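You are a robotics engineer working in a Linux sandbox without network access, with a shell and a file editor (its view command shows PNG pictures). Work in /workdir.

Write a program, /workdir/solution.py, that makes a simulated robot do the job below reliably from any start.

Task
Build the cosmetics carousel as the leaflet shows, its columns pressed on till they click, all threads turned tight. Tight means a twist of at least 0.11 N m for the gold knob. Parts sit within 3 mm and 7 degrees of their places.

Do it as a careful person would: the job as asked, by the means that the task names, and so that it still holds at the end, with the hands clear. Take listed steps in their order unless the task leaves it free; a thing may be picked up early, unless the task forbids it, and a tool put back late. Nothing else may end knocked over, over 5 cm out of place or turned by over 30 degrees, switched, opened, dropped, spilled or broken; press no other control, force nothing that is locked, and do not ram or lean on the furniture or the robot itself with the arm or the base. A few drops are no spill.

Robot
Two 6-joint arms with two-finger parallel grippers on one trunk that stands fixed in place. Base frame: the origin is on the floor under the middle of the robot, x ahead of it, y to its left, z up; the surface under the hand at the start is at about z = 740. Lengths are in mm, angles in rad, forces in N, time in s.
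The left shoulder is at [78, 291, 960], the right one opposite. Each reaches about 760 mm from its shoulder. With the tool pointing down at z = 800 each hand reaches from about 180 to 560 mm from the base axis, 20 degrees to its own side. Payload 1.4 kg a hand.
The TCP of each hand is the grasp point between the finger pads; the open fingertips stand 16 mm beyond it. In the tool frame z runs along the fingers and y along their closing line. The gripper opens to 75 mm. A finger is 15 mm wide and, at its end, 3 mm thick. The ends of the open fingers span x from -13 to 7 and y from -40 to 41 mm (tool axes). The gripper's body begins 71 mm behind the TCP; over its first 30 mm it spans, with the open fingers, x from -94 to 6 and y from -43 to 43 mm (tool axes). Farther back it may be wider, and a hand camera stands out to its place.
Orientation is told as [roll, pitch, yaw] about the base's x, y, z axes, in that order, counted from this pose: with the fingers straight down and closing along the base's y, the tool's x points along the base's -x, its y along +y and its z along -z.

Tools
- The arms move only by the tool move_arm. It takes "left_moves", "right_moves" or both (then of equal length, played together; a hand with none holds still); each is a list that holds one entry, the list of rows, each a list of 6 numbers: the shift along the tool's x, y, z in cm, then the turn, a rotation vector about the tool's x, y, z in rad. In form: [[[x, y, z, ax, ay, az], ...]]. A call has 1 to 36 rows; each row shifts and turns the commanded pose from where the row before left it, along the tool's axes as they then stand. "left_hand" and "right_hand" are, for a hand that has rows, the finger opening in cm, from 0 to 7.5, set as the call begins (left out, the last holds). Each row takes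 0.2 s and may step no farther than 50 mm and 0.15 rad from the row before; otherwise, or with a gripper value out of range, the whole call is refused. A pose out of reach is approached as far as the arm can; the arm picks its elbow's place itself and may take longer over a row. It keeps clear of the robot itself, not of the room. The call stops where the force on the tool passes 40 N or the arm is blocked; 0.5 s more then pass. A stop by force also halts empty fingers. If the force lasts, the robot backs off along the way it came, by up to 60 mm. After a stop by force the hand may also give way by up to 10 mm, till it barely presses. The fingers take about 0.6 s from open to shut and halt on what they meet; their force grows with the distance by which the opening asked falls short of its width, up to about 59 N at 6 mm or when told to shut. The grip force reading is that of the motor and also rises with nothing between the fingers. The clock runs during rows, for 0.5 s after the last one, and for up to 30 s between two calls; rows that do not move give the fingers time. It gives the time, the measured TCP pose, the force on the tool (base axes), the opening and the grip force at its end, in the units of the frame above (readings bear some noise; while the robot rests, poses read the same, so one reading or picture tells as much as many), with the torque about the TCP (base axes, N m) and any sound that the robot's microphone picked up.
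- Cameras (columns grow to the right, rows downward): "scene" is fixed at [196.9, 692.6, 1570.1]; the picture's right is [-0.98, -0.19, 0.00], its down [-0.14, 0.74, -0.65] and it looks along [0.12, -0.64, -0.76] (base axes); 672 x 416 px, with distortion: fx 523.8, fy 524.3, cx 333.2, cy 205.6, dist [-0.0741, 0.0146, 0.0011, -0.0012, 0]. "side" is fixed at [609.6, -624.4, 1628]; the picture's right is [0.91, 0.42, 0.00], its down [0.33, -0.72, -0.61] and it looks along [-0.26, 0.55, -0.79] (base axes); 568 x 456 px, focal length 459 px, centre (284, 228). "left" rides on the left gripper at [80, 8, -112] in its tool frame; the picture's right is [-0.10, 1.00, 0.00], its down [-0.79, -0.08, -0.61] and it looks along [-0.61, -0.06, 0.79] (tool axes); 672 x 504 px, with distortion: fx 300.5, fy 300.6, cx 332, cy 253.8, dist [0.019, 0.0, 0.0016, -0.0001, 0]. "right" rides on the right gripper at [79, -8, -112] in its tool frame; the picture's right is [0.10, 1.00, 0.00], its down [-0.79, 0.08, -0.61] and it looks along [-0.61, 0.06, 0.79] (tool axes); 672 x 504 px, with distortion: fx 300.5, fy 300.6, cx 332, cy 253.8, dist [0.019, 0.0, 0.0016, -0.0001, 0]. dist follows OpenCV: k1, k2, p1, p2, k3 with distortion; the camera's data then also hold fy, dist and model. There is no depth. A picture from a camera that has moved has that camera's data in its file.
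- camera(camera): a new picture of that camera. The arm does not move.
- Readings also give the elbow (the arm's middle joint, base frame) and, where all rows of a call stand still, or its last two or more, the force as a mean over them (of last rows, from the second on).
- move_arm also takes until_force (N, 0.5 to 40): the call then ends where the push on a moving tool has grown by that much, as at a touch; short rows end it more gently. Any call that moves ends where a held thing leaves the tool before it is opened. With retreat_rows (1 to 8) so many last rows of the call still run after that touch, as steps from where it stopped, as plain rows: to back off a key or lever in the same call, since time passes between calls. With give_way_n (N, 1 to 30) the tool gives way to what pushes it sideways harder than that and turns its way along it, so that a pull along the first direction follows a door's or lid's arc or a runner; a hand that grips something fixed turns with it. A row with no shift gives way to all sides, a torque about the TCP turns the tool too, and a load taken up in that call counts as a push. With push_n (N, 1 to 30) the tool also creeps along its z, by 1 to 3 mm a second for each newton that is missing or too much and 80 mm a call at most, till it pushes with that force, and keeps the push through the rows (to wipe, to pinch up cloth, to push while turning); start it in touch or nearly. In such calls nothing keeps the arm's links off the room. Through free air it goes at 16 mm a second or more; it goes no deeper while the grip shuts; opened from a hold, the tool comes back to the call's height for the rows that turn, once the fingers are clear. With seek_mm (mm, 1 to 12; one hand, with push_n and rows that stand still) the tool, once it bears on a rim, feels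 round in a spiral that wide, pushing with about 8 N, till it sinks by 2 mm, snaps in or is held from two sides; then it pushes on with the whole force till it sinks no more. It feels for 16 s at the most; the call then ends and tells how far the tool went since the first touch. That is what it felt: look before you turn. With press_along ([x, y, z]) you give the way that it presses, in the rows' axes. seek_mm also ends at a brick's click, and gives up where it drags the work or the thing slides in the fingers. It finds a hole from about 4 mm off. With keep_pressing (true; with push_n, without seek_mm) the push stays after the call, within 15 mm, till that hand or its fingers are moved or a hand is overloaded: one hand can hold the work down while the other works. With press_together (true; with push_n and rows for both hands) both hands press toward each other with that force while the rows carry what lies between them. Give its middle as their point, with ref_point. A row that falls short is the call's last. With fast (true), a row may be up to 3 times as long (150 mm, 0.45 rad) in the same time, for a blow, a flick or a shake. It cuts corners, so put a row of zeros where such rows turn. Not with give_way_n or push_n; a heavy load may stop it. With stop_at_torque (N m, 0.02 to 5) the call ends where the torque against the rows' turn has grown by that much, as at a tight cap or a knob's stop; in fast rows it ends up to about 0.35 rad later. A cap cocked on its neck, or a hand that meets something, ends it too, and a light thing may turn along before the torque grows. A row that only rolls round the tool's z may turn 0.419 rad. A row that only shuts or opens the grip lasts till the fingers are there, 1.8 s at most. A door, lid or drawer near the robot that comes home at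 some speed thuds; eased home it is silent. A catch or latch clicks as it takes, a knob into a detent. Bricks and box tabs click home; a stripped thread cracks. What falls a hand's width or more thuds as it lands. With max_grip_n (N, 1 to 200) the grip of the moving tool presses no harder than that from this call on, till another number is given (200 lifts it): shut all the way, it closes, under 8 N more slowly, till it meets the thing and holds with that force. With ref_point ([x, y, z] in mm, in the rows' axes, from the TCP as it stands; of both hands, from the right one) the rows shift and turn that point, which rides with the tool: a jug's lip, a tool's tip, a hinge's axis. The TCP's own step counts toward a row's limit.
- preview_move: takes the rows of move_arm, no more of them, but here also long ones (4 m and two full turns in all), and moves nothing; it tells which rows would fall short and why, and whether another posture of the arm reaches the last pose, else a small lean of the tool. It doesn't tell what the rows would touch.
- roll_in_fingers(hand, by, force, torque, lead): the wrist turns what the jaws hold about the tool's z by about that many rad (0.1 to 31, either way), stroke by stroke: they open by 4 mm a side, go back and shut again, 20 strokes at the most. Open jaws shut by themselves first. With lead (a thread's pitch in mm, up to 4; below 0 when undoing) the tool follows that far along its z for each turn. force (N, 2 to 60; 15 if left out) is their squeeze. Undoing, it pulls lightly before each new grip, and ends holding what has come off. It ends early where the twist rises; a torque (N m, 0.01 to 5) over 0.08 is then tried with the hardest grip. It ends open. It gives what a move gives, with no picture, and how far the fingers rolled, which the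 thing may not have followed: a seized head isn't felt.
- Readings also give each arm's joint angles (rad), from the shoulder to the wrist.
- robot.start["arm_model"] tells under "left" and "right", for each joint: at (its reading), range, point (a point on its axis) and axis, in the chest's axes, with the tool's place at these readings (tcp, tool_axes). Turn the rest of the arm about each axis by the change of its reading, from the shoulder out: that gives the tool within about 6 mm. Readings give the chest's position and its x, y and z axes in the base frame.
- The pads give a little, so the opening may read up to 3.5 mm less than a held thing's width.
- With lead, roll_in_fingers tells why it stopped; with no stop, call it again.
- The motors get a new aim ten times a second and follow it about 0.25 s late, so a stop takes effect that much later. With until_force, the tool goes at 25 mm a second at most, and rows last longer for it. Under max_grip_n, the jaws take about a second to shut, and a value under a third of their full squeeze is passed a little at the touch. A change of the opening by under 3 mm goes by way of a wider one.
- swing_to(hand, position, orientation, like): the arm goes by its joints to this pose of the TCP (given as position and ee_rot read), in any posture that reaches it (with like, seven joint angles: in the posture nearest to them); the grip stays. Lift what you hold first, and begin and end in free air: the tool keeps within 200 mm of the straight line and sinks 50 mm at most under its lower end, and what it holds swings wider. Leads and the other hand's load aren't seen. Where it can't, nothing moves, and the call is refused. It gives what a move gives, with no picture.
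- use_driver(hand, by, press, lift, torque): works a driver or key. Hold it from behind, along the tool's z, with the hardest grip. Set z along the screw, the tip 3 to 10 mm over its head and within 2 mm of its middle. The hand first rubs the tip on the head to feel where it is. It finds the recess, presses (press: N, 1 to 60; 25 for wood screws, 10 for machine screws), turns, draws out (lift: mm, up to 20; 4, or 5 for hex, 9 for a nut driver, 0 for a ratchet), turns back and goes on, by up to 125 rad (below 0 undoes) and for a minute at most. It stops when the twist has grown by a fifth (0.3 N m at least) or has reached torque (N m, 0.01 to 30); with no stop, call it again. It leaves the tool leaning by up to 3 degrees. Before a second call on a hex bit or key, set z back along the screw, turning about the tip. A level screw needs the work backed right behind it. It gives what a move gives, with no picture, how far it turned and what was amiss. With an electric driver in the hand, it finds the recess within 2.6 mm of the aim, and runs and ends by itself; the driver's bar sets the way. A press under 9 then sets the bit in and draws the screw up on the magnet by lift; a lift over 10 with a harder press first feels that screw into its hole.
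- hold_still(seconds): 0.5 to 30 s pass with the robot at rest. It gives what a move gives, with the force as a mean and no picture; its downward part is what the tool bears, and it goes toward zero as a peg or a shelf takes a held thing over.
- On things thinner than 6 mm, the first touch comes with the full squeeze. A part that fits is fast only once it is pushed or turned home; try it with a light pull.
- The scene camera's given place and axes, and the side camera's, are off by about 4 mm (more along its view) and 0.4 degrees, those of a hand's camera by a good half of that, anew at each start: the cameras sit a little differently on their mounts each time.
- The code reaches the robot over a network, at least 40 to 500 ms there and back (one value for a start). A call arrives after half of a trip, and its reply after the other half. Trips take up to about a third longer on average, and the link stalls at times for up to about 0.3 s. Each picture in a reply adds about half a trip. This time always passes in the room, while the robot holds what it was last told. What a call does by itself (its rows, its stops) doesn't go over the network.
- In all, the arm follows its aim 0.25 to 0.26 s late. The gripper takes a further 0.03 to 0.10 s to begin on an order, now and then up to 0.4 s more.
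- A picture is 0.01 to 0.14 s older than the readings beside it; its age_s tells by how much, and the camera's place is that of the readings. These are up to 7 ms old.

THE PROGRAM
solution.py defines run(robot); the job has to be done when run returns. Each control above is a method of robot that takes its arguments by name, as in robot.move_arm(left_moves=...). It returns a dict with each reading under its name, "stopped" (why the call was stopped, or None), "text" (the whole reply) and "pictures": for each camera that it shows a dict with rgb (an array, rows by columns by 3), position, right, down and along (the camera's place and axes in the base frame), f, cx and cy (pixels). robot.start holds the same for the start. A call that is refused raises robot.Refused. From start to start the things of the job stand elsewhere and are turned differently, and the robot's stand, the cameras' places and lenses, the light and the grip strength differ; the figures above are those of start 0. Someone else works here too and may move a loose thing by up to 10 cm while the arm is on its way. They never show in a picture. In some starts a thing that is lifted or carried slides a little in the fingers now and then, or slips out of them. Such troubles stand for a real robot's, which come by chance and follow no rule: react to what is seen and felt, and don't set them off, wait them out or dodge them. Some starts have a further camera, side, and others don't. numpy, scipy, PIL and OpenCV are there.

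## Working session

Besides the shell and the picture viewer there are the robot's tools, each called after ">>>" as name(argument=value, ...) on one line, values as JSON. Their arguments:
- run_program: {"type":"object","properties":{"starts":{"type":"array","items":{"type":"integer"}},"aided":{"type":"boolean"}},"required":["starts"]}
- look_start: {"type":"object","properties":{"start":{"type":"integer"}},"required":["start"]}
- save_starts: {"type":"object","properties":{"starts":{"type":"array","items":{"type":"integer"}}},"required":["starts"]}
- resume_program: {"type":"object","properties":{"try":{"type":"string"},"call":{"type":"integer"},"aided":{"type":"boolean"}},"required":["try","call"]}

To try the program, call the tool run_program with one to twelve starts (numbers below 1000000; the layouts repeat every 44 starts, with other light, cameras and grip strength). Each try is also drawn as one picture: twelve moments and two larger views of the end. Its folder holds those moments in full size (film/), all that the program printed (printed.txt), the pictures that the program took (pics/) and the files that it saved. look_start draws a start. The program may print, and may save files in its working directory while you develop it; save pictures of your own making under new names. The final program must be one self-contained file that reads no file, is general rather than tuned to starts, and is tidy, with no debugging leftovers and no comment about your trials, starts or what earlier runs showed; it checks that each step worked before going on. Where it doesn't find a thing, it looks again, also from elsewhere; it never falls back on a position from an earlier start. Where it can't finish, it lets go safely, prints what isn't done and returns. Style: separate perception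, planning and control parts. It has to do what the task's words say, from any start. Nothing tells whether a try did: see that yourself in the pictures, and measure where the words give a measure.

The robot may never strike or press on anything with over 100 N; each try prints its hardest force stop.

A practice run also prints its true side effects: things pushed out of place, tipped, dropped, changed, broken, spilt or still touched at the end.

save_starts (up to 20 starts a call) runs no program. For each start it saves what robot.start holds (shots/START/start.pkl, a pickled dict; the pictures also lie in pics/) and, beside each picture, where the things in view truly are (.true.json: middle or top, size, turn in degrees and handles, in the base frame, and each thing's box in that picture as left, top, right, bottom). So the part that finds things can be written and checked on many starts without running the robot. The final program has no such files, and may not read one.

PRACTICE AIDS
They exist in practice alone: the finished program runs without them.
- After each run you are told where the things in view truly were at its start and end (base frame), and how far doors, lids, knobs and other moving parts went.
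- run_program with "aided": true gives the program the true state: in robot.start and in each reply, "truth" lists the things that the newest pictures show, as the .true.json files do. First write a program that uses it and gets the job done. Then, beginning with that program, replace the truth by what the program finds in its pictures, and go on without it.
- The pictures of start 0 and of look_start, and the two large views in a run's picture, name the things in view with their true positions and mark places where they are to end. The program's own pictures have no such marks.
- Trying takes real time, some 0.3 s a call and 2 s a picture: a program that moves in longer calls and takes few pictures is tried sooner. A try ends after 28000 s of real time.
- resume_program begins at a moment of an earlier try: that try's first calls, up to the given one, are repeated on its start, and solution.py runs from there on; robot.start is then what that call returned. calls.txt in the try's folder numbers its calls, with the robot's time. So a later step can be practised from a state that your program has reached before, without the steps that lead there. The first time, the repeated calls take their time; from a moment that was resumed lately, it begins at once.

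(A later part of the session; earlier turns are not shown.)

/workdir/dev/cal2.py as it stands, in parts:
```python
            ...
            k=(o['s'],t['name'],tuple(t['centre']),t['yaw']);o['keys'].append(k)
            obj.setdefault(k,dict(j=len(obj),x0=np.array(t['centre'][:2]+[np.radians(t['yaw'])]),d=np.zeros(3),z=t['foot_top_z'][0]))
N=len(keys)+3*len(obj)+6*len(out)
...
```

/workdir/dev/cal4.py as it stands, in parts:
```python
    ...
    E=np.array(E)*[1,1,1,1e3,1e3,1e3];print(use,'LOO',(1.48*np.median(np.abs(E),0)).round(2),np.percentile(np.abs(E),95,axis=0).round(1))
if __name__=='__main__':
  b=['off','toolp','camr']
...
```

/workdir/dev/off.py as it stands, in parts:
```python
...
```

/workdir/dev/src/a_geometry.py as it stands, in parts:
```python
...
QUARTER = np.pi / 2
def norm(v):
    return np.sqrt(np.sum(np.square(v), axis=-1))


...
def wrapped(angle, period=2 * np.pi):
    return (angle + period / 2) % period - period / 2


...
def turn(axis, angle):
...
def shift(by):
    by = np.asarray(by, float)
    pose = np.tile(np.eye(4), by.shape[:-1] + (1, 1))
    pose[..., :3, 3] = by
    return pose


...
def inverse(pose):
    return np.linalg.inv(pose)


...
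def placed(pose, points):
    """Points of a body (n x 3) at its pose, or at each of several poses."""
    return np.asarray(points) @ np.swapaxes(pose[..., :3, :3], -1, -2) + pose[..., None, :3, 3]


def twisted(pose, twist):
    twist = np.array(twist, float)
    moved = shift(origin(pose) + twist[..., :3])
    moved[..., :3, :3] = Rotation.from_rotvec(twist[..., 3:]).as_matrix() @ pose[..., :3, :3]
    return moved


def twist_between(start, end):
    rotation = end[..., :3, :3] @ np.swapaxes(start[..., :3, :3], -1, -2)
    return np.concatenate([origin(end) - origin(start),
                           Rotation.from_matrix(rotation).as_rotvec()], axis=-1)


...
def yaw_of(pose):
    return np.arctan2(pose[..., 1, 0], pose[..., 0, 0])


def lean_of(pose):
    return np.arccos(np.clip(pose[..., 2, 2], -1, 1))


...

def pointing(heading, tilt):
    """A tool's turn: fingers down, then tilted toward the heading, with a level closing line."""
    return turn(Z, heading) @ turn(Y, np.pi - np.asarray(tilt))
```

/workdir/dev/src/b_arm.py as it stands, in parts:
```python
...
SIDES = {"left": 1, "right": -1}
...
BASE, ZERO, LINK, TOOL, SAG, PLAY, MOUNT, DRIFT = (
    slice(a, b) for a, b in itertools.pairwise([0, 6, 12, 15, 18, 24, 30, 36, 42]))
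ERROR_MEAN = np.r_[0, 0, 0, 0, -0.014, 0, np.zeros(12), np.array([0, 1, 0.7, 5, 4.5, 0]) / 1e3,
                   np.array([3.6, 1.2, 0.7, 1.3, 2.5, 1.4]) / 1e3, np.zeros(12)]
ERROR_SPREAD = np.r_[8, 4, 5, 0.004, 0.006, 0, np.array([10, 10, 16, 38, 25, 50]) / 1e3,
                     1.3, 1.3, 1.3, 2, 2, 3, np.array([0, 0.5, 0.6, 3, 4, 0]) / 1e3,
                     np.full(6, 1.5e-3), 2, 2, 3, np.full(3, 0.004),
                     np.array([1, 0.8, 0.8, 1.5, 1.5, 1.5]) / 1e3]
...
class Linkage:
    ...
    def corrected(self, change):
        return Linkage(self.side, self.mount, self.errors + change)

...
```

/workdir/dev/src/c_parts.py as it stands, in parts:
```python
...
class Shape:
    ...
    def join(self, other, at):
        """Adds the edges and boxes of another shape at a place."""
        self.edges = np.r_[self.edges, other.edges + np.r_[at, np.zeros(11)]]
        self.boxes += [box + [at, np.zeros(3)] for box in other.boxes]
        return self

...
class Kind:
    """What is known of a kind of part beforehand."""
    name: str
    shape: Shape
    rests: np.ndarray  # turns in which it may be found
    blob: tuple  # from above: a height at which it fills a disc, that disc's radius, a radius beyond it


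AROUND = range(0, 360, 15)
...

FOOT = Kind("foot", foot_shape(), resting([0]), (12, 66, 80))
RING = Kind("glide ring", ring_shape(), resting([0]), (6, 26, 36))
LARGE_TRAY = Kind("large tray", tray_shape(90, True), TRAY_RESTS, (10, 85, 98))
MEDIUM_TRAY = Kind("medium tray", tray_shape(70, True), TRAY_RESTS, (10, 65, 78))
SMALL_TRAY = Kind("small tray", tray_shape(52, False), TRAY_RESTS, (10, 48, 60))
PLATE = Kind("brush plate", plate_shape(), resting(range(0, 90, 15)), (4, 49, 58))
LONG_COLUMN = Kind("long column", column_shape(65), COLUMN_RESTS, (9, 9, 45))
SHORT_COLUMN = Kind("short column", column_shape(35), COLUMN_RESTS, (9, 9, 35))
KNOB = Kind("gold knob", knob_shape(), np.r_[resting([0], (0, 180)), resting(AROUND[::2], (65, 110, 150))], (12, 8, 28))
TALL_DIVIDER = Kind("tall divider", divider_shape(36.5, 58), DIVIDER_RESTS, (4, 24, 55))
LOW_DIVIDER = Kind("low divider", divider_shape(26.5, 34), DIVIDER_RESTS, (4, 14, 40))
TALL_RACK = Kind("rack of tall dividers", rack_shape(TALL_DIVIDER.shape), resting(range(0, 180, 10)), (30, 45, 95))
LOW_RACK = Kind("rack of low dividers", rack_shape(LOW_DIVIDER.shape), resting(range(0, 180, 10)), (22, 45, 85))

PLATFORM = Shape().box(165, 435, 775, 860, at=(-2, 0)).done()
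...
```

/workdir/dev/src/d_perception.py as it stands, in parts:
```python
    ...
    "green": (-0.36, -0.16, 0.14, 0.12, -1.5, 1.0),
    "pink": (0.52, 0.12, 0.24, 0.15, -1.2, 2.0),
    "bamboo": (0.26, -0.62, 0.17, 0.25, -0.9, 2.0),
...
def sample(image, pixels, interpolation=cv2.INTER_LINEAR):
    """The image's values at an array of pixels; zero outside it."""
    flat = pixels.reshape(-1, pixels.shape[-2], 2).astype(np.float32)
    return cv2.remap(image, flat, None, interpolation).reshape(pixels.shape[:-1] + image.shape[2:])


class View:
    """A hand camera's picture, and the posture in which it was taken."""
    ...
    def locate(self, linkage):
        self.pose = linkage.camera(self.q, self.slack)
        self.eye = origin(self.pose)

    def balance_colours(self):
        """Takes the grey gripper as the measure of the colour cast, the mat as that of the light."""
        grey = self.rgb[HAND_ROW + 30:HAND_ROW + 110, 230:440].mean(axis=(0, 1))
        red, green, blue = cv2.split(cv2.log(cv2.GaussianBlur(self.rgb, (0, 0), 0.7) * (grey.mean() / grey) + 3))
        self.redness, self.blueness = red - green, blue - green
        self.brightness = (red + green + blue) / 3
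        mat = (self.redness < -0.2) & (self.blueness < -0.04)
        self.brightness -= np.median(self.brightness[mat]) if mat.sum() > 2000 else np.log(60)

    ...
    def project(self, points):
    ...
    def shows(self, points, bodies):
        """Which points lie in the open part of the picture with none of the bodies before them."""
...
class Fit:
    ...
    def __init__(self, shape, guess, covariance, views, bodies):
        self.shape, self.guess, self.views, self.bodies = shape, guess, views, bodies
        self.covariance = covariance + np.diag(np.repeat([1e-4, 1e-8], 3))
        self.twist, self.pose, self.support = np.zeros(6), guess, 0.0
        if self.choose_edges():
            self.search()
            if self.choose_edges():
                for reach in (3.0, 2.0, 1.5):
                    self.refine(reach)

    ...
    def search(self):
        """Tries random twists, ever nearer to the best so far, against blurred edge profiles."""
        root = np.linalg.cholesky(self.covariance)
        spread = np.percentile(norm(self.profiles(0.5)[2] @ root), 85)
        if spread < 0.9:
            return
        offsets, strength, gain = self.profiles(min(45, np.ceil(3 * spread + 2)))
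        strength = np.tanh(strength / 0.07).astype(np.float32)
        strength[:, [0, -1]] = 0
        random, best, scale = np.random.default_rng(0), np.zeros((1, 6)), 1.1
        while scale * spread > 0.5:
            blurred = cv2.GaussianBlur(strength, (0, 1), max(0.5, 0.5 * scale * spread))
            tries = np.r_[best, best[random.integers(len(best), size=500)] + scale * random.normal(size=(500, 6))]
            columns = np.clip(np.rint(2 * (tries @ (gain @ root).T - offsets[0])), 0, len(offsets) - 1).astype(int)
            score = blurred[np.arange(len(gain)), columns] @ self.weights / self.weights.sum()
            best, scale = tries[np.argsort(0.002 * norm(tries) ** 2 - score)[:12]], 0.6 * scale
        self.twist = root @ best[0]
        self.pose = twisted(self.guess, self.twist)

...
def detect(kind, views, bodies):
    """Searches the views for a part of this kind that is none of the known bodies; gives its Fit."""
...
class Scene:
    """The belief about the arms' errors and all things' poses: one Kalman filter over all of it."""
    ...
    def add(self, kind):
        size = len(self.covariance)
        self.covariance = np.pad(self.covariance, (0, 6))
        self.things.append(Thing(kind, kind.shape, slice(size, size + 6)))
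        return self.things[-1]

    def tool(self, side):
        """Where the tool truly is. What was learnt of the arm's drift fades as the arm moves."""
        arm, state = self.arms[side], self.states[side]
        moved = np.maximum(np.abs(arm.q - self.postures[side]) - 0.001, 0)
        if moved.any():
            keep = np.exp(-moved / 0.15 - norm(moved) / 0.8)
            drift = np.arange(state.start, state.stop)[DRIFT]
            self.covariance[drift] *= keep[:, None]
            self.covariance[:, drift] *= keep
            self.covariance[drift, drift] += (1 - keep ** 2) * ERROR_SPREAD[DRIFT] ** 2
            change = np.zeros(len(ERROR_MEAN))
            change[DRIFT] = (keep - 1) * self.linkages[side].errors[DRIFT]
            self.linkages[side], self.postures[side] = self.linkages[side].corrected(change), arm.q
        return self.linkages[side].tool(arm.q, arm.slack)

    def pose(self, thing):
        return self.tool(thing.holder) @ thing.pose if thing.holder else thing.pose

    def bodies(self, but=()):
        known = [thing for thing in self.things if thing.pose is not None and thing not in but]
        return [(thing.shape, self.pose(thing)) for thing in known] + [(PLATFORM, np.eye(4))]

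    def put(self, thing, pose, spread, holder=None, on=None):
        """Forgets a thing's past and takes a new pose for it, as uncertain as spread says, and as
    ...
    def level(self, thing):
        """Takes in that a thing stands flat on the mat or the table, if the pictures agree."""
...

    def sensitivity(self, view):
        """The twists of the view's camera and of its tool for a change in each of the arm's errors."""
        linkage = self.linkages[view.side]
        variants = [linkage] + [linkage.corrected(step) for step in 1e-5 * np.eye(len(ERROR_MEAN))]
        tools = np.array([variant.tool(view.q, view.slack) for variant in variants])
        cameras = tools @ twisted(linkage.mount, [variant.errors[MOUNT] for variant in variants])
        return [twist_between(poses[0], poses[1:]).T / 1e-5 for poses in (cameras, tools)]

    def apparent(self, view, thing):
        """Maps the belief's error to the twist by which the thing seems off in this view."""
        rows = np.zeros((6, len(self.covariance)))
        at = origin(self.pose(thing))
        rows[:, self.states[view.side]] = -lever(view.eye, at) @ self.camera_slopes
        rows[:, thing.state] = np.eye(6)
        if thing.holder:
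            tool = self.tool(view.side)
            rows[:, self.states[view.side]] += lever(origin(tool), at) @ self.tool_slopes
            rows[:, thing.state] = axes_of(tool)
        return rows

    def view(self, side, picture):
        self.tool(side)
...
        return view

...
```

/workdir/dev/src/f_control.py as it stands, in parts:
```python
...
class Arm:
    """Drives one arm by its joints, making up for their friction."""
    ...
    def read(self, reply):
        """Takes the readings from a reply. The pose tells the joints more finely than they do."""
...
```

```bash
        view = View(picture, self.arms[side], self.linkages[side])
        self.camera_slopes, self.tool_slopes = self.sensitivity(view)
        return view

    def track(self, view, thing, guess=None):
        """Measures a thing near where it is believed or guessed to be. Gives the Fit, and learns
        from it if it is good and agrees with the belief."""
        apparent, believed = self.apparent(view, thing), self.pose(thing)
        doubt = np.diag(np.repeat([0.4, 0.004], 3) ** 2)
        if guess is None:
            guess, doubt = believed, doubt + 2 * apparent @ self.covariance @ apparent.T
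        fit = Fit(thing.shape, guess, doubt, [view], self.bodies(but=[thing]))
        thing.seen = False
        if fit.support > 0.5 and fit.shown > 0.2:
            rows, values = fit.rows @ apparent, fit.values + fit.rows @ twist_between(believed, guess)
            fit.surprise = self.surprise(rows, values)
            thing.seen = fit.surprise < 30
            if thing.seen:
                self.learn(rows, values)
                view.locate(self.linkages[view.side])
        return fit

    def find_fingers(self, side, picture):
        """Learns how the camera sits on the hand from where the picture shows the fingers."""
        view = self.view(side, picture)
        view.open[:HAND_ROW] = 1
        shape = fingers_shape(self.arms[side].gap)
        tool = self.tool(side)
        apparent = np.zeros((6, len(self.covariance)))
        apparent[:, self.states[side]] = self.tool_slopes - lever(view.eye, origin(tool)) @ self.camera_slopes
        fit = Fit(shape, tool, 2 * apparent @ self.covariance @ apparent.T, [view], [])
        if fit.support > 0.5:
            self.learn(fit.rows @ apparent / 1.5, fit.values / 1.5)
        return fit


E
cat > off.py <<'E'
import sys,os;sys.path.insert(0,'/workdir/dev')
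src=''.join(open(f'/workdir/dev/src/{f}').read() for f in sorted(os.listdir('/workdir/dev/src')) if f.endswith('.py'))
open('/tmp/sol_%d.py'%os.getpid(),'w').write(src);exec(compile(src,'/tmp/sol_%d.py'%os.getpid(),'exec'))
import pickle,glob,time,types
from PIL import Image
np.set_printoptions(precision=2,suppress=True,linewidth=190)
def load(run):
    return pickle.load(open(f'/workdir/runs/{run}/log.pkl','rb'))
def pic(run,e,side):
    return dict(e['out']['pictures'][side],rgb=np.array(Image.open(f"/workdir/runs/{run}/pics/{e['n']:03d}_{side}.png").convert('RGB')))
def draw(view,bodies,sc=2,mask=True):
    im=cv2.resize((255*(view.rgb/255)**.7*((.7+.3*view.open[...,None]) if mask else 1)).astype(np.uint8),None,fx=sc,fy=sc,interpolation=cv2.INTER_CUBIC)
    for i,(sh,T) in enumerate(bodies):
        if len(sh.edges):
            e=view.visible_edges(sh,T,bodies[:i]+bodies[i+1:])[0]
            for u in view.project(placed(T,e[:,:3])): cv2.circle(im,tuple(np.round(((u+.5)*sc-.5)*16).astype(int)),10,(255,255,0) if sh.colour not in('gold','bamboo') else (0,255,255),-1,cv2.LINE_AA,4)
    return im
def sheet(ims,cols,out='/workdir/dev/m.png'):
    ims=list(ims)+[np.zeros_like(ims[0])]*(-len(ims)%cols)
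    Image.fromarray(np.vstack([np.hstack(ims[i:i+cols]) for i in range(0,len(ims),cols)])).save(out)
TN={'foot':'carousel foot','large tray':'large round tray','medium tray':'medium round tray','small tray':'small round tray','long column':'long bamboo column','short column':'short bamboo column'}
def err(t,truth,pose=None):
    pose=t.pose if pose is None else pose
    c=placed(pose,[t.shape.centre])[0];n=t.kind.name
    if 'rack' in n: C=[np.mean([x['centre'] for x in truth if x['name']==n[8:-1]],0)-[0,0,2]]
    else: C=[np.array(x['centre']) for x in truth if x['name']==TN.get(n,n)]
    return min([c-x for x in C],key=norm) if C else c*np.nan
E
cat > t1.py <<'E'
exec(open('/workdir/dev/off.py').read())
for run in sys.argv[1:]:
    L=load(run);st=L[0]['out'];rb=types.SimpleNamespace(start=st);arms={s:Arm(rb,s) for s in SIDES};sc=Scene(arms,st);truth=st['truth']
    big=[sc.add(k) for k in(PLATE,LARGE_TRAY,MEDIUM_TRAY,FOOT,TALL_RACK,LOW_RACK,SMALL_TRAY)];ims=[]
    for e in L:
        if e['call']=='camera' and 'side' in e:
            a=arms[e['side']];a.q,a.slack,a.gap=e['q'],e['slack'],e['gap'];v=sc.view(a.side,pic(run,e,a.side));o=[];B=[];t0=time.time()
            for t in big:
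                f=detect(t.kind,[v],[(PLATFORM,np.eye(4))]+B)
                if f:o.append(f'{t.kind.name[:11]} s{f.support:.2f} c{f.coloured:.2f} e{norm(err(t,truth,f.pose)):.0f}');B.append((t.shape,f.pose))
            print(e['n'],round(time.time()-t0,1),' | '.join(o));ims.append(draw(v,B,1)[:380])
    sheet(ims,3)
E
python3 t1.py 011_start5
```

```text
Traceback (most recent call last):
  File "/workdir/dev/t1.py", line 7, in <module>
    a=arms[e['side']];a.q,a.slack,a.gap=e['q'],e['slack'],e['gap'];v=sc.view(a.side,pic(run,e,a.side));o=[];B=[];t0=time.time()
                                                                                    ~~~^^^^^^^^^^^^^^
  File "<string>", line 10, in pic
FileNotFoundError: [Errno 2] No such file or directory: '/workdir/runs/011_start5/pics/004_left.png'
```

View /workdir/dev/m.png

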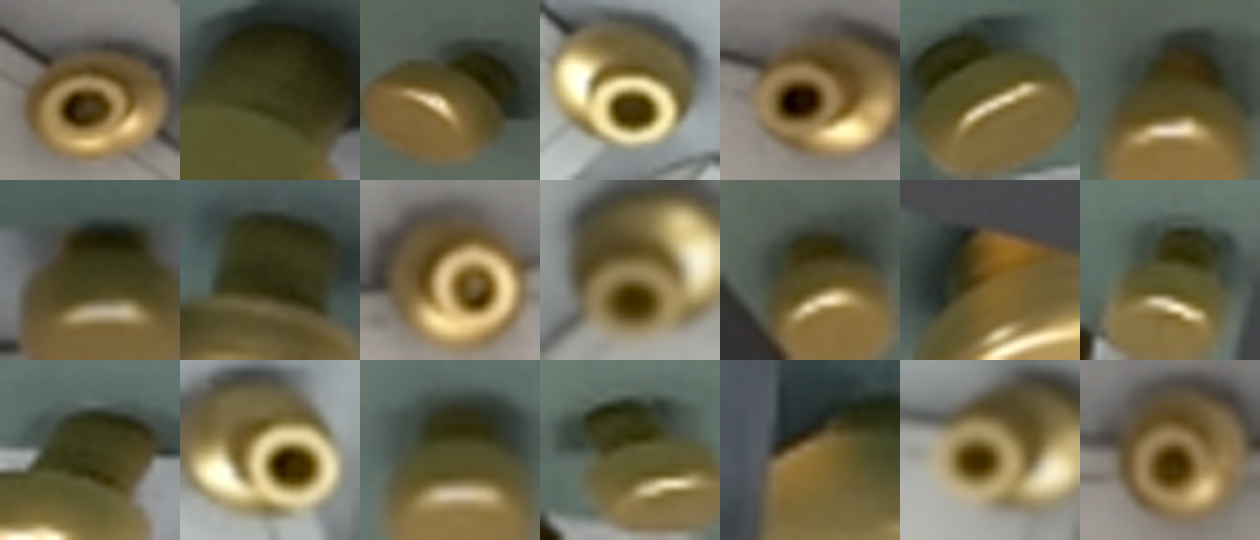

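```bash
cd /workdir/dev; ls ../runs/011_start5/pics | grep png | tr '\n' ' '; head -7 ../runs/011_start5/calls.txt; python3 - <<'E'
import pickle
L=pickle.load(open('/workdir/runs/011_start5/log.pkl','rb'));print([(e['n'],e['call']) for e in L[:8]]);print(L[4]['out']['pictures'],L[4]['out']['text'][:300])
E
```

```text
000_left.png 000_right.png 000_scene.png 000_side.png 005_left.png 007_left.png 010_left.png 013_left.png 015_left.png 018_left.png 022_right.png 024_right.png 027_right.png 029_right.png 032_right.png 035_right.png 037_scene.png 1 3.0 s move_arm
2 5.8 s move_arm
3 7.8 s move_arm
4 7.9 s camera
5 10.8 s move_arm
6 10.9 s camera
7 15.5 s move_arm
[(0, 'start'), (1, 'move_arm'), (2, 'move_arm'), (3, 'move_arm'), (4, 'camera'), (5, 'move_arm'), (6, 'camera'), (7, 'move_arm')]
{'left': {'position': array([ 260.6,  359.9, 1103.7]), 'right': array([-0.1546,  0.9879, -0.0095]), 'down': array([0.8291, 0.135 , 0.5426]), 'along': array([ 0.5374,  0.076 , -0.84  ]), 'f': 300.5, 'cx': 332.0, 'cy': 253.8, 'fy': 300.6, 'dist': array([ 0.019 ,  0.    ,  0.0016, -0.0001,  0.    ]), 'model': 'radial', 'age_s': 0.017}} taken
```

```bash
cd /workdir/dev; python3 - <<'E'
s=open('off.py').read()
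a=s.index('def load');b=s.index('def draw')
s=s[:a]+'''def load(run):
    L=pickle.load(open(f'/workdir/runs/{run}/log.pkl','rb'))
    F=sorted([f for f in glob.glob(f'/workdir/runs/{run}/pics/*.png') if '/000_' not in f],key=lambda f:int(os.path.basename(f).split('_')[0]))
    C=[e for e in L if e['call']=='camera']
    for e,f in zip(C,F[-len(C):]):e['file']=f
    return L
def pic(run,e,side):
    return dict(e['out']['pictures'][side],rgb=np.array(Image.open(e.get('file',f"/workdir/runs/{run}/pics/000_{side}.png")).convert('RGB')))
'''+s[b:]
open('off.py','w').write(s)
E
python3 t1.py 011_start5
```

```text
4 1.8 large tray s0.83 c0.73 e7 | foot s0.70 c0.52 e12 | rack of tal s0.70 c0.41 e11
6 1.2 large tray s0.87 c0.72 e5 | foot s0.74 c0.60 e9 | small tray s0.92 c0.75 e10
8 1.3 large tray s0.90 c0.67 e11 | small tray s0.89 c0.74 e12
10 2.0 brush plate s0.89 c0.42 e11 | large tray s0.82 c0.70 e15 | foot s0.80 c0.45 e8
12 2.6 brush plate s0.87 c0.41 e13 | foot s0.79 c0.55 e5
14 1.3 large tray s0.91 c0.71 e8
17 2.5 brush plate s0.96 c0.31 e20 | medium tray s0.84 c0.71 e26
19 3.1 medium tray s0.84 c0.58 e17
21 2.2 brush plate s0.97 c0.32 e11 | medium tray s0.86 c0.72 e14 | rack of tal s0.59 c0.40 e33
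23 2.0 brush plate s0.80 c0.30 e12 | large tray s0.65 c0.50 e28 | medium tray s0.78 c0.66 e8 | rack of tal s0.83 c0.68 e19
25 2.1 medium tray s0.51 c0.51 e487 | foot s0.77 c0.63 e16 | rack of tal s0.80 c0.74 e22
27 2.6 medium tray s0.90 c0.72 e18
```

View /workdir/dev/m.png

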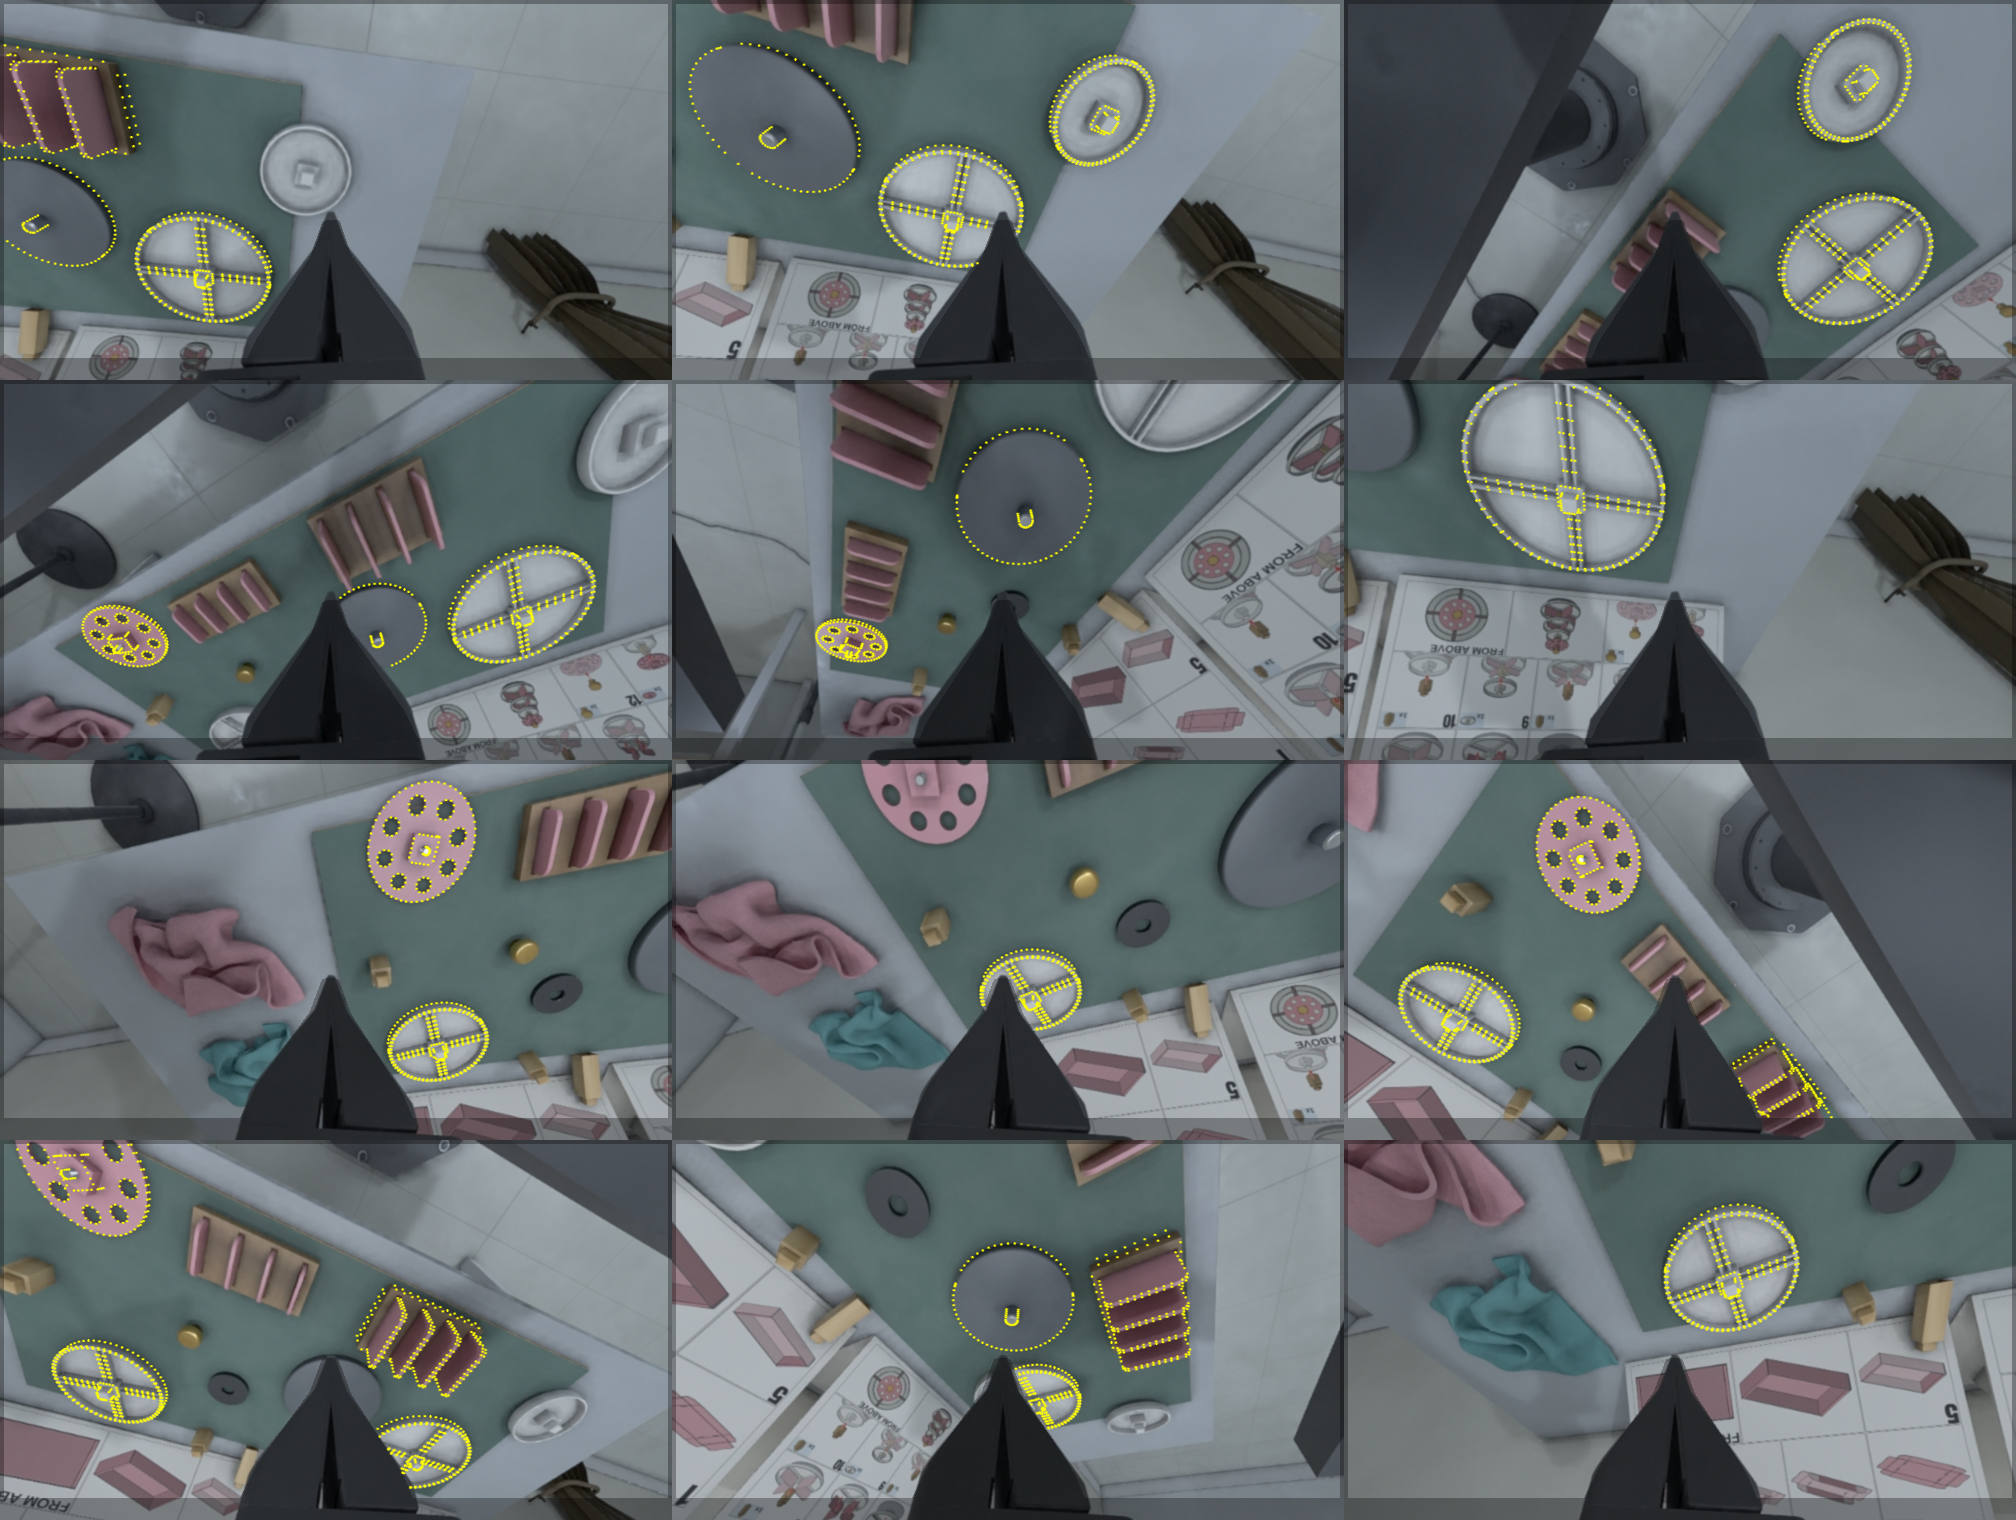

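```bash
cd /workdir/dev; cat > ed.py <<'E'
def sub(f,a,b,n=1):
    p='/workdir/dev/src/'+f if '/' not in f else f
    s=open(p).read()
    assert s.count(a)>=1,(f,a[:60],'missing')
    assert n==0 or s.count(a)==n,(f,a[:60],s.count(a))
    open(p,'w').write(s.replace(a,b))
def cut(f,a,b,new):
    p='/workdir/dev/src/'+f if '/' not in f else f
    s=open(p).read();i=s.index(a);j=s.index(b,i+1) if b else len(s)
    open(p,'w').write(s[:i]+new+s[j:])
P,C,PL,CT,J,A='d_perception.py','c_parts.py','e_planning.py','f_control.py','g_job.py','b_arm.py'
E
python3 - <<'E'
from ed import *
cut(P,'    def tool(self, side):','    def pose(self','''    def drift(self, side, q):
        """What was learnt of an arm's drift fades as the arm moves to another posture."""
        moved = np.maximum(np.abs(q - self.postures[side]) - 0.001, 0)
        if moved.any():
            keep = np.exp(-moved / 0.15 - norm(moved) / 0.8)
            drift = np.arange(len(self.covariance))[self.states[side]][DRIFT]
            self.covariance[drift] *= keep[:, None]
            self.covariance[:, drift] *= keep
            self.covariance[drift, drift] += (1 - keep ** 2) * ERROR_SPREAD[DRIFT] ** 2
            change = np.zeros(len(ERROR_MEAN))
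            change[DRIFT] = (keep - 1) * self.linkages[side].errors[DRIFT]
            self.linkages[side], self.postures[side] = self.linkages[side].corrected(change), q

    def tool(self, side):
        """Where the tool truly is."""
        arm = self.arms[side]
        self.drift(side, arm.q)
        return self.linkages[side].tool(arm.q, arm.slack)

''')
cut(P,'    def sensitivity','    def apparent','''    def focus(self, view):
        """Prepares to measure in a view: how each of the arm's errors moves its camera and its tool."""
        self.drift(view.side, view.q)
        linkage = self.linkages[view.side]
        view.locate(linkage)
        variants = [linkage] + [linkage.corrected(step) for step in 1e-5 * np.eye(len(ERROR_MEAN))]
        tools = np.array([variant.tool(view.q, view.slack) for variant in variants])
        cameras = tools @ twisted(linkage.mount, [variant.errors[MOUNT] for variant in variants])
        self.camera_slopes, self.tool_slopes = (twist_between(poses[0], poses[1:]).T / 1e-5
                                                for poses in (cameras, tools))

''')
cut(P,'    def view(self, side','    def track','''    def view(self, side, picture):
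        return View(picture, self.arms[side], self.linkages[side])

''')
sub(P,'''        view = self.view(side, picture)
''','''        view = self.view(side, picture)
        self.focus(view)
''')
sub(P,"if fit.support > 0.5 and fit.shown > 0.2:","if fit.support > (0.5 if fit.spread < 5 else 0.65) and fit.shown > (0.2 if fit.spread < 5 else 0.4):")
sub(P,"self.twist, self.pose, self.support = np.zeros(6), guess, 0.0","self.twist, self.pose, self.support, self.spread = np.zeros(6), guess, 0.0, 0.0")
sub(P,"        spread = np.percentile(norm(self.prof","        spread = self.spread = np.percentile(norm(self.prof")
s=open('src/'+P).read().rstrip('\n')+'''

    def calibrate(self, views):
        """Finds the arms' errors roughly from the large parts, and keeps nothing but these."""
        prior = self.covariance.copy()
        marks = [thing for thing in self.things if thing.kind in (FOOT, LARGE_TRAY, MEDIUM_TRAY, PLATE)]
        for view in views:
            self.focus(view)
            for thing in marks:
                known = thing.pose is not None
                if known and (self.track(view, thing).shown < 0.3 or thing.seen):
                    continue
                fit = detect(thing.kind, [view], [(PLATFORM, np.eye(4))])
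                if fit and fit.support > 0.7:
                    if not known:
                        self.put(thing, fit.pose, np.repeat([50, 0.3], 3))
                    period = thing.kind.period / (2 if thing.kind is PLATE else 1)
                    self.track(view, thing, turned_like(fit.pose, thing.pose, period))
                    if thing.seen and not known:
                        self.level(thing)
        self.covariance = prior
        for thing in marks:
            thing.pose = None

    def search(self, things, views):
        """Looks for lost things all over the views; gives those that it found."""
        found = []
        for view in views:
            view.locate(self.linkages[view.side])
        for thing in things:
            fit = detect(replace(thing.kind, shape=thing.shape), views, self.bodies(but=[thing]))
            thing.fit = fit
            if fit:
                self.put(thing, fit.pose, np.repeat([2, min(0.1, 2 / thing.shape.size)], 3))
                found.append(thing)
        return found

    def measure(self, things, views):
        for view in views:
            self.focus(view)
            for thing in things:
                self.track(view, thing)


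'''
open('src/'+P,'w').write(s)
sub('a_geometry.py','def pointing','''def turned_like(pose, other, period):
    """The pose turned about its own z by whole periods, or freely if period is 0, to be like other."""
    relative = inverse(pose) @ other
    angle = np.arctan2(relative[1, 0] - relative[0, 1], relative[0, 0] + relative[1, 1])
    return pose @ turn(Z, np.round(angle / period) * period if period else angle)


def pointing''')
sub(C,"a radius beyond it\n","a radius beyond it\n    period: float = QUARTER  # the turn about its z that leaves it the same; 0 if it is round\n")
for k in('(12, 66, 80)','(6, 26, 36)','(12, 8, 28)'):sub(C,k+')',k+', 0)')
for k in('(4, 24, 55)','(4, 14, 40)','(30, 45, 95)','(22, 45, 85)'):sub(C,k+')',k+', np.pi)')
sub(P,'"pink": (0.52, 0.12, 0.24, 0.15','"pink": (0.45, 0.1, 0.27, 0.15')
E
cat > t2.py <<'E'
exec(open('/workdir/dev/off.py').read())
KINDS=(FOOT,LARGE_TRAY,MEDIUM_TRAY,PLATE,TALL_RACK,LOW_RACK,SMALL_TRAY,RING,LONG_COLUMN,SHORT_COLUMN,SHORT_COLUMN,KNOB)
def setup(run):
    L=load(run);st=L[0]['out'];rb=types.SimpleNamespace(start=st);arms={s:Arm(rb,s) for s in SIDES};sc=Scene(arms,st);V=[]
    for k in KINDS:sc.add(k)
    for e in L:
        if e['call']=='camera' and 'side' in e:
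            a=arms[e['side']];a.q,a.slack,a.gap=e['q'],e['slack'],e['gap'];V.append(sc.view(a.side,pic(run,e,a.side)))
    return sc,V,st['truth'],L
if __name__=='__main__':
  for run in sys.argv[1:]:
    run=os.path.basename(run);sc,V,truth,L=setup(run);t0=time.time();sc.calibrate(V);pickle.dump({s:l.errors for s,l in sc.linkages.items()},open(f'/tmp/{run}.cal','wb'))
    K={TN.get(k.name,k.name):k for k in KINDS+(TALL_DIVIDER,)}
    for side in SIDES:
        S={}
        for v in V:
            if v.side!=side:continue
            v.locate(sc.linkages[side]);F=np.dstack([v.redness,v.blueness,v.brightness]);m=(v.redness<-.15)&(v.blueness<-.03);S.setdefault('mat',[]).append(F[m][::100])
            for t in truth:
                if t['tilt']==0 and t['name'] in K and t['name'][:3] not in('med','sma','sho'):
                    k=K[t['name']];T=shift(t['centre'][:2]+[t['foot_top_z'][0]])@turn(Z,np.radians(t['yaw']));p=placed(T,k.shape.inside);p=p[v.shows(p,[(PLATFORM,np.eye(4))])]
                    if len(p):S.setdefault(k.name[:5],[]).append(sample(F,v.project(p)))
        print(run[9:],side[0],round(time.time()-t0),' '.join(k+' %.2f %.2f %.1f'%tuple(np.median(np.vstack(S[k]),0)) for k in sorted(S)).replace('0.','.'))
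E
export OMP_NUM_THREADS=1 OPENBLAS_NUM_THREADS=1; ls -d ../runs/011* | xargs -P2 -n6 python3 t2.py
```

```text
26 l 7 brush .35 .02 .4 foot -.01 .01 .0 glide .00 -.02 -.5 large .03 -.06 .7 long  .22 -.41 .2 mat -.19 -.12 .0 tall  .40 -.01 .1
26 r 7 brush .26 -.01 .4 foot -.02 .01 .0 glide -.00 -.02 -.5 large -.00 -.07 .1 long  .21 -.41 .1 mat -.19 -.12 -.0 tall  .46 .02 -.0
3 l 6 brush .23 .07 .5 foot -.01 .00 .3 glide -.02 -.01 -.4 large .03 -.05 .7 long  .20 -.34 .3 mat -.19 -.11 .0 tall  .40 .03 .4
3 r 6 brush .25 -.01 .4 foot -.01 -.01 .1 glide .00 -.03 -.1 large .01 -.06 .5 long  .22 -.40 -.1 mat -.20 -.11 -.0 tall  .49 .07 -.1
37 l 5 brush .45 .02 .6 foot -.00 -.01 .2 glide -.14 -.11 -.3 large .04 -.07 .6 long  .23 -.36 -.1 mat -.18 -.13 .1 tall  .33 -.13 -.1
37 r 5 brush .40 .01 .4 foot -.02 .00 .1 glide -.15 -.12 -.1 large .03 -.08 .2 long  -.15 -.15 -.1 mat -.19 -.13 .0 tall  .28 -.01 -.1
38 l 9 brush .48 .03 .6 foot .01 -.00 .2 glide .01 -.02 -.4 large .06 -.06 .6 long  .20 -.42 .1 mat -.17 -.12 .1 tall  .43 -.01 -.0
38 r 9 brush .41 .01 .5 foot .01 -.01 .2 glide .02 -.05 -.2 large .04 -.09 .6 long  .21 -.41 .1 mat -.17 -.13 .1 tall  .44 -.01 .1
39 l 6 brush .25 .03 .5 foot -.03 .01 .1 glide -.07 -.08 -.7 large .01 -.05 .5 long  .23 -.47 -.1 mat -.21 -.12 .0 tall  .45 .01 -.1
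39 r 6 brush .30 .00 .4 foot -.01 -.01 .1 glide -.01 -.06 -.4 large .02 -.08 .2 long  .22 -.43 .1 mat -.19 -.13 .0 tall  .40 .00 .1
5 l 6 brush .42 .03 .6 foot .00 -.00 .0 glide -.02 -.02 -.4 large .05 -.07 .6 mat -.18 -.12 .0 tall  .44 -.01 .1
5 r 6 brush .38 .02 .6 foot -.02 .01 -.2 glide -.01 -.02 -.4 large .03 -.07 .3 mat -.19 -.12 .0 tall  .48 .02 -.1
0 l 6 brush .42 .03 .5 foot -.01 -.00 .1 glide -.01 -.01 -.4 large .03 -.06 .6 long  -.11 -.07 -.3 mat -.19 -.12 .0 tall  .35 -.05 -.0
0 r 6 brush .35 .02 .5 foot -.02 .01 .1 glide .01 -.03 -.2 large .02 -.06 .5 long  .21 -.44 .1 mat -.19 -.12 -.0 tall  .42 .04 .1
10 l 9 brush .27 .00 .6 foot -.00 .01 .1 glide -.02 -.02 -.5 large .04 -.07 .5 mat -.19 -.12 .1 tall  .50 .03 -.1
10 r 9 brush .36 .02 .4 foot -.02 .00 .0 glide -.01 -.02 -.2 large .02 -.07 .5 mat -.20 -.12 .0 tall  .38 -.04 .0
13 l 6 brush .39 .04 .6 foot -.01 .01 .3 glide .01 -.02 -.3 large .03 -.05 .7 long  .19 -.41 .2 mat -.18 -.11 .0 tall  .39 .01 .3
13 r 6 brush .38 .04 .5 foot -.01 -.01 .1 glide .00 -.03 -.4 large .02 -.06 .2 long  .17 -.38 .0 mat -.19 -.11 -.0 tall  .44 -.00 -.2
16 l 6 brush .42 .04 .4 foot -.02 .01 .1 glide -.02 -.01 -.5 large .02 -.05 .5 long  .19 -.40 .1 mat -.20 -.11 -.0 tall  .41 .03 .1
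16 r 6 brush .38 .04 .3 foot -.03 .00 -.0 glide -.01 -.02 -.2 large .00 -.05 .3 long  .19 -.41 -.0 mat -.21 -.11 -.0 tall  .40 .03 .1
20 l 7 brush .43 .04 .4 foot .01 .01 .2 large .04 -.07 .5 long  .19 -.40 -.1 mat -.17 -.12 .0 tall  .54 .01 -.3
20 r 7 brush .38 .03 .3 foot -.01 .00 .1 large .02 -.05 .5 long  .19 -.39 -.1 mat -.19 -.11 .0 tall  .33 -.07 -.1
21 l 6 brush .41 .04 .5 foot -.01 .01 -.0 glide -.01 -.02 -.4 large .03 -.05 .6 long  .19 -.38 .2 mat -.19 -.11 .0 tall  .41 .01 .3
21 r 6 brush .36 .02 .5 foot -.02 .01 -.0 glide -.00 -.02 -.4 large .03 -.05 .5 long  .21 -.40 .2 mat -.19 -.11 .0 tall  .51 .03 .1
```

```bash
cd /workdir/dev; python3 - <<'E'
from ed import *
cut(P,'    "green"','}','''    "green": (-0.19, -0.12, 0.08, 0.07, -1.5, 1.0),
    "pink": (0.44, 0.02, 0.2, 0.12, -1.2, 2.0),
    "bamboo": (0.2, -0.45, 0.14, 0.19, -1.0, 2.0),
    "gold": (0.14, -0.72, 0.22, 0.36, -1.5, 2.5),
    "white": (0.03, -0.065, 0.08, 0.05, 0.15, 2.5),
    "grey": (-0.01, 0.005, 0.07, 0.06, -0.35, 0.4),
    "black": (-0.01, -0.02, 0.08, 0.07, -3.0, -0.1),
''')
sub(P,"(self.redness < -0.2) & (self.blueness < -0.04)","(self.redness < -0.12) & (self.blueness < -0.05)")
E
cat > t3.py <<'E'
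__name__='x';exec(open('/workdir/dev/t2.py').read())
for run in sys.argv[1:]:
    run=os.path.basename(run);sc,V,truth,L=setup(run);t0=time.time();sc.calibrate(V)
    big=sc.search(sc.things[:6],V)
    for t in big:sc.level(t)
    sc.measure(big,V);small=sc.search([t for t in sc.things if t.pose is None],V);sc.measure(small,V)
    o=[]
    for t in sc.things:
        n=''.join(w[0] for w in t.kind.name.split())
        if t.pose is None:o.append(n+' MISSING');continue
        tr=[x for x in truth if x['name']==TN.get(t.kind.name,t.kind.name)];e=norm(err(t,truth))
        y=np.degrees(wrapped(yaw_of(t.pose)-np.radians(tr[0]['yaw']),QUARTER)) if tr and t.kind.period and e<20 and tr[0]['tilt']<20 else 0
        o.append(f'{n} {t.fit.support:.2f}'[:].replace('0.','.')+(f' e{e:.0f}' if 2<e<30 else '')+(f' Y{y:.0f}' if abs(y)>2.5 else '')+(f' L{np.degrees(lean_of(t.pose)):.0f}' if lean_of(t.pose)>.04 else ''))
    print(run[9:],round(time.time()-t0),'|'.join(o))
    for v in V:v.locate(sc.linkages[v.side])
    pickle.dump(dict(poses=[t.pose for t in sc.things],err={s:l.errors for s,l in sc.linkages.items()},cov=sc.covariance),open(f'/tmp/{run}.sur','wb'))
E
export OMP_NUM_THREADS=1 OPENBLAS_NUM_THREADS=1; ls -d ../runs/011* | xargs -P2 -n6 python3 t3.py
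```

```text
0 27 f .58 e7|lt .70 e8|mt .58 e7|bp .55 e11|rotd MISSING|rold MISSING|st .69 e7|gr .60 e8|lc .68 e8|sc .63|sc .56 e8|gk .63
10 20 f .65 e10|lt .71 e12|mt .52 e12|bp .78 e6|rotd MISSING|rold MISSING|st .63 e10|gr .75 e9|lc .59 e14 L58|sc .70|sc .68 e11|gk .64
13 16 f .69 e6|lt .76 e6|mt .82 e5|bp .88 e6|rotd MISSING|rold .56|st .82 e7|gr .83 e5|lc .77 e6|sc .63 e6|sc .62 L85|gk .65 L5
16 17 f .60 e8|lt .70 e9|mt .66 e8|bp .75 e7|rotd MISSING|rold .57|st .76 e7|gr .70 e8 L6|lc .61 e9|sc .73 L7|sc .60 e10 L87|gk .76 L25
20 18 f .59 e13|lt .66 e11|mt .66 e18|bp .61 e16|rotd MISSING|rold MISSING|st .75 e7 L5|gr .64 e18 L16|lc .73 e8|sc .63 e12|sc .57 L119|gk .58 L3
21 21 f .63 e6|lt .81 e6|mt .63 e7|bp .68 e6|rotd MISSING|rold MISSING|st .82 e5|gr .88 e6|lc .68 e7|sc .86|sc .70 e6 L91|gk .73
26 39 f MISSING|lt MISSING|mt .58 e5|bp .80 e3|rotd MISSING|rold MISSING|st MISSING|gr .71 e6|lc .50 e7|sc .65 e6|sc .63|gk .63 L5
3 19 f .60 e4|lt .74 e4|mt .75 e4|bp .67 e5 Y45|rotd MISSING|rold MISSING|st .69 e5 L9|gr .76 e5|lc .64 e5|sc .82 e4|sc .75|gk .74 L4
37 25 f .55 e20|lt .68 e20|mt .75 e22|bp .79 e21|rotd MISSING|rold MISSING|st .70 e17|gr .85 e22 L6|lc .67 e19|sc .53 L75|sc .57 e23 L76|gk .53 L69
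38 25 f .67 e8|lt MISSING|mt .68 e10|bp .77 e11|rotd MISSING|rold MISSING|st MISSING|gr .81 e11 L6|lc .71 e9|sc .74|sc .65 e9 L83|gk .60 L24
39 19 f .65 e4|lt .78 e7|mt .68 e6|bp .73 e4|rotd MISSING|rold MISSING|st .78 e5|gr .89 e6|lc .82 e5|sc .67 e8 L89|sc .71 L77|gk MISSING
5 17 f .69 e6|lt .79 e6|mt .74 e9|bp .74 e7|rotd MISSING|rold MISSING|st .74 e6 L7|gr .85 e8|lc .80 e8 L60|sc .72|sc .79 e8|gk .75 L4/tmp/sol_2724.py:619: RuntimeWarning: invalid value encountered in log
  yellow = np.log((values[..., 0] + values[..., 1]) / 2 + 12) - np.log(values[..., 2] + 12)
/tmp/sol_2725.py:619: RuntimeWarning: invalid value encountered in log
  yellow = np.log((values[..., 0] + values[..., 1]) / 2 + 12) - np.log(values[..., 2] + 12)
```

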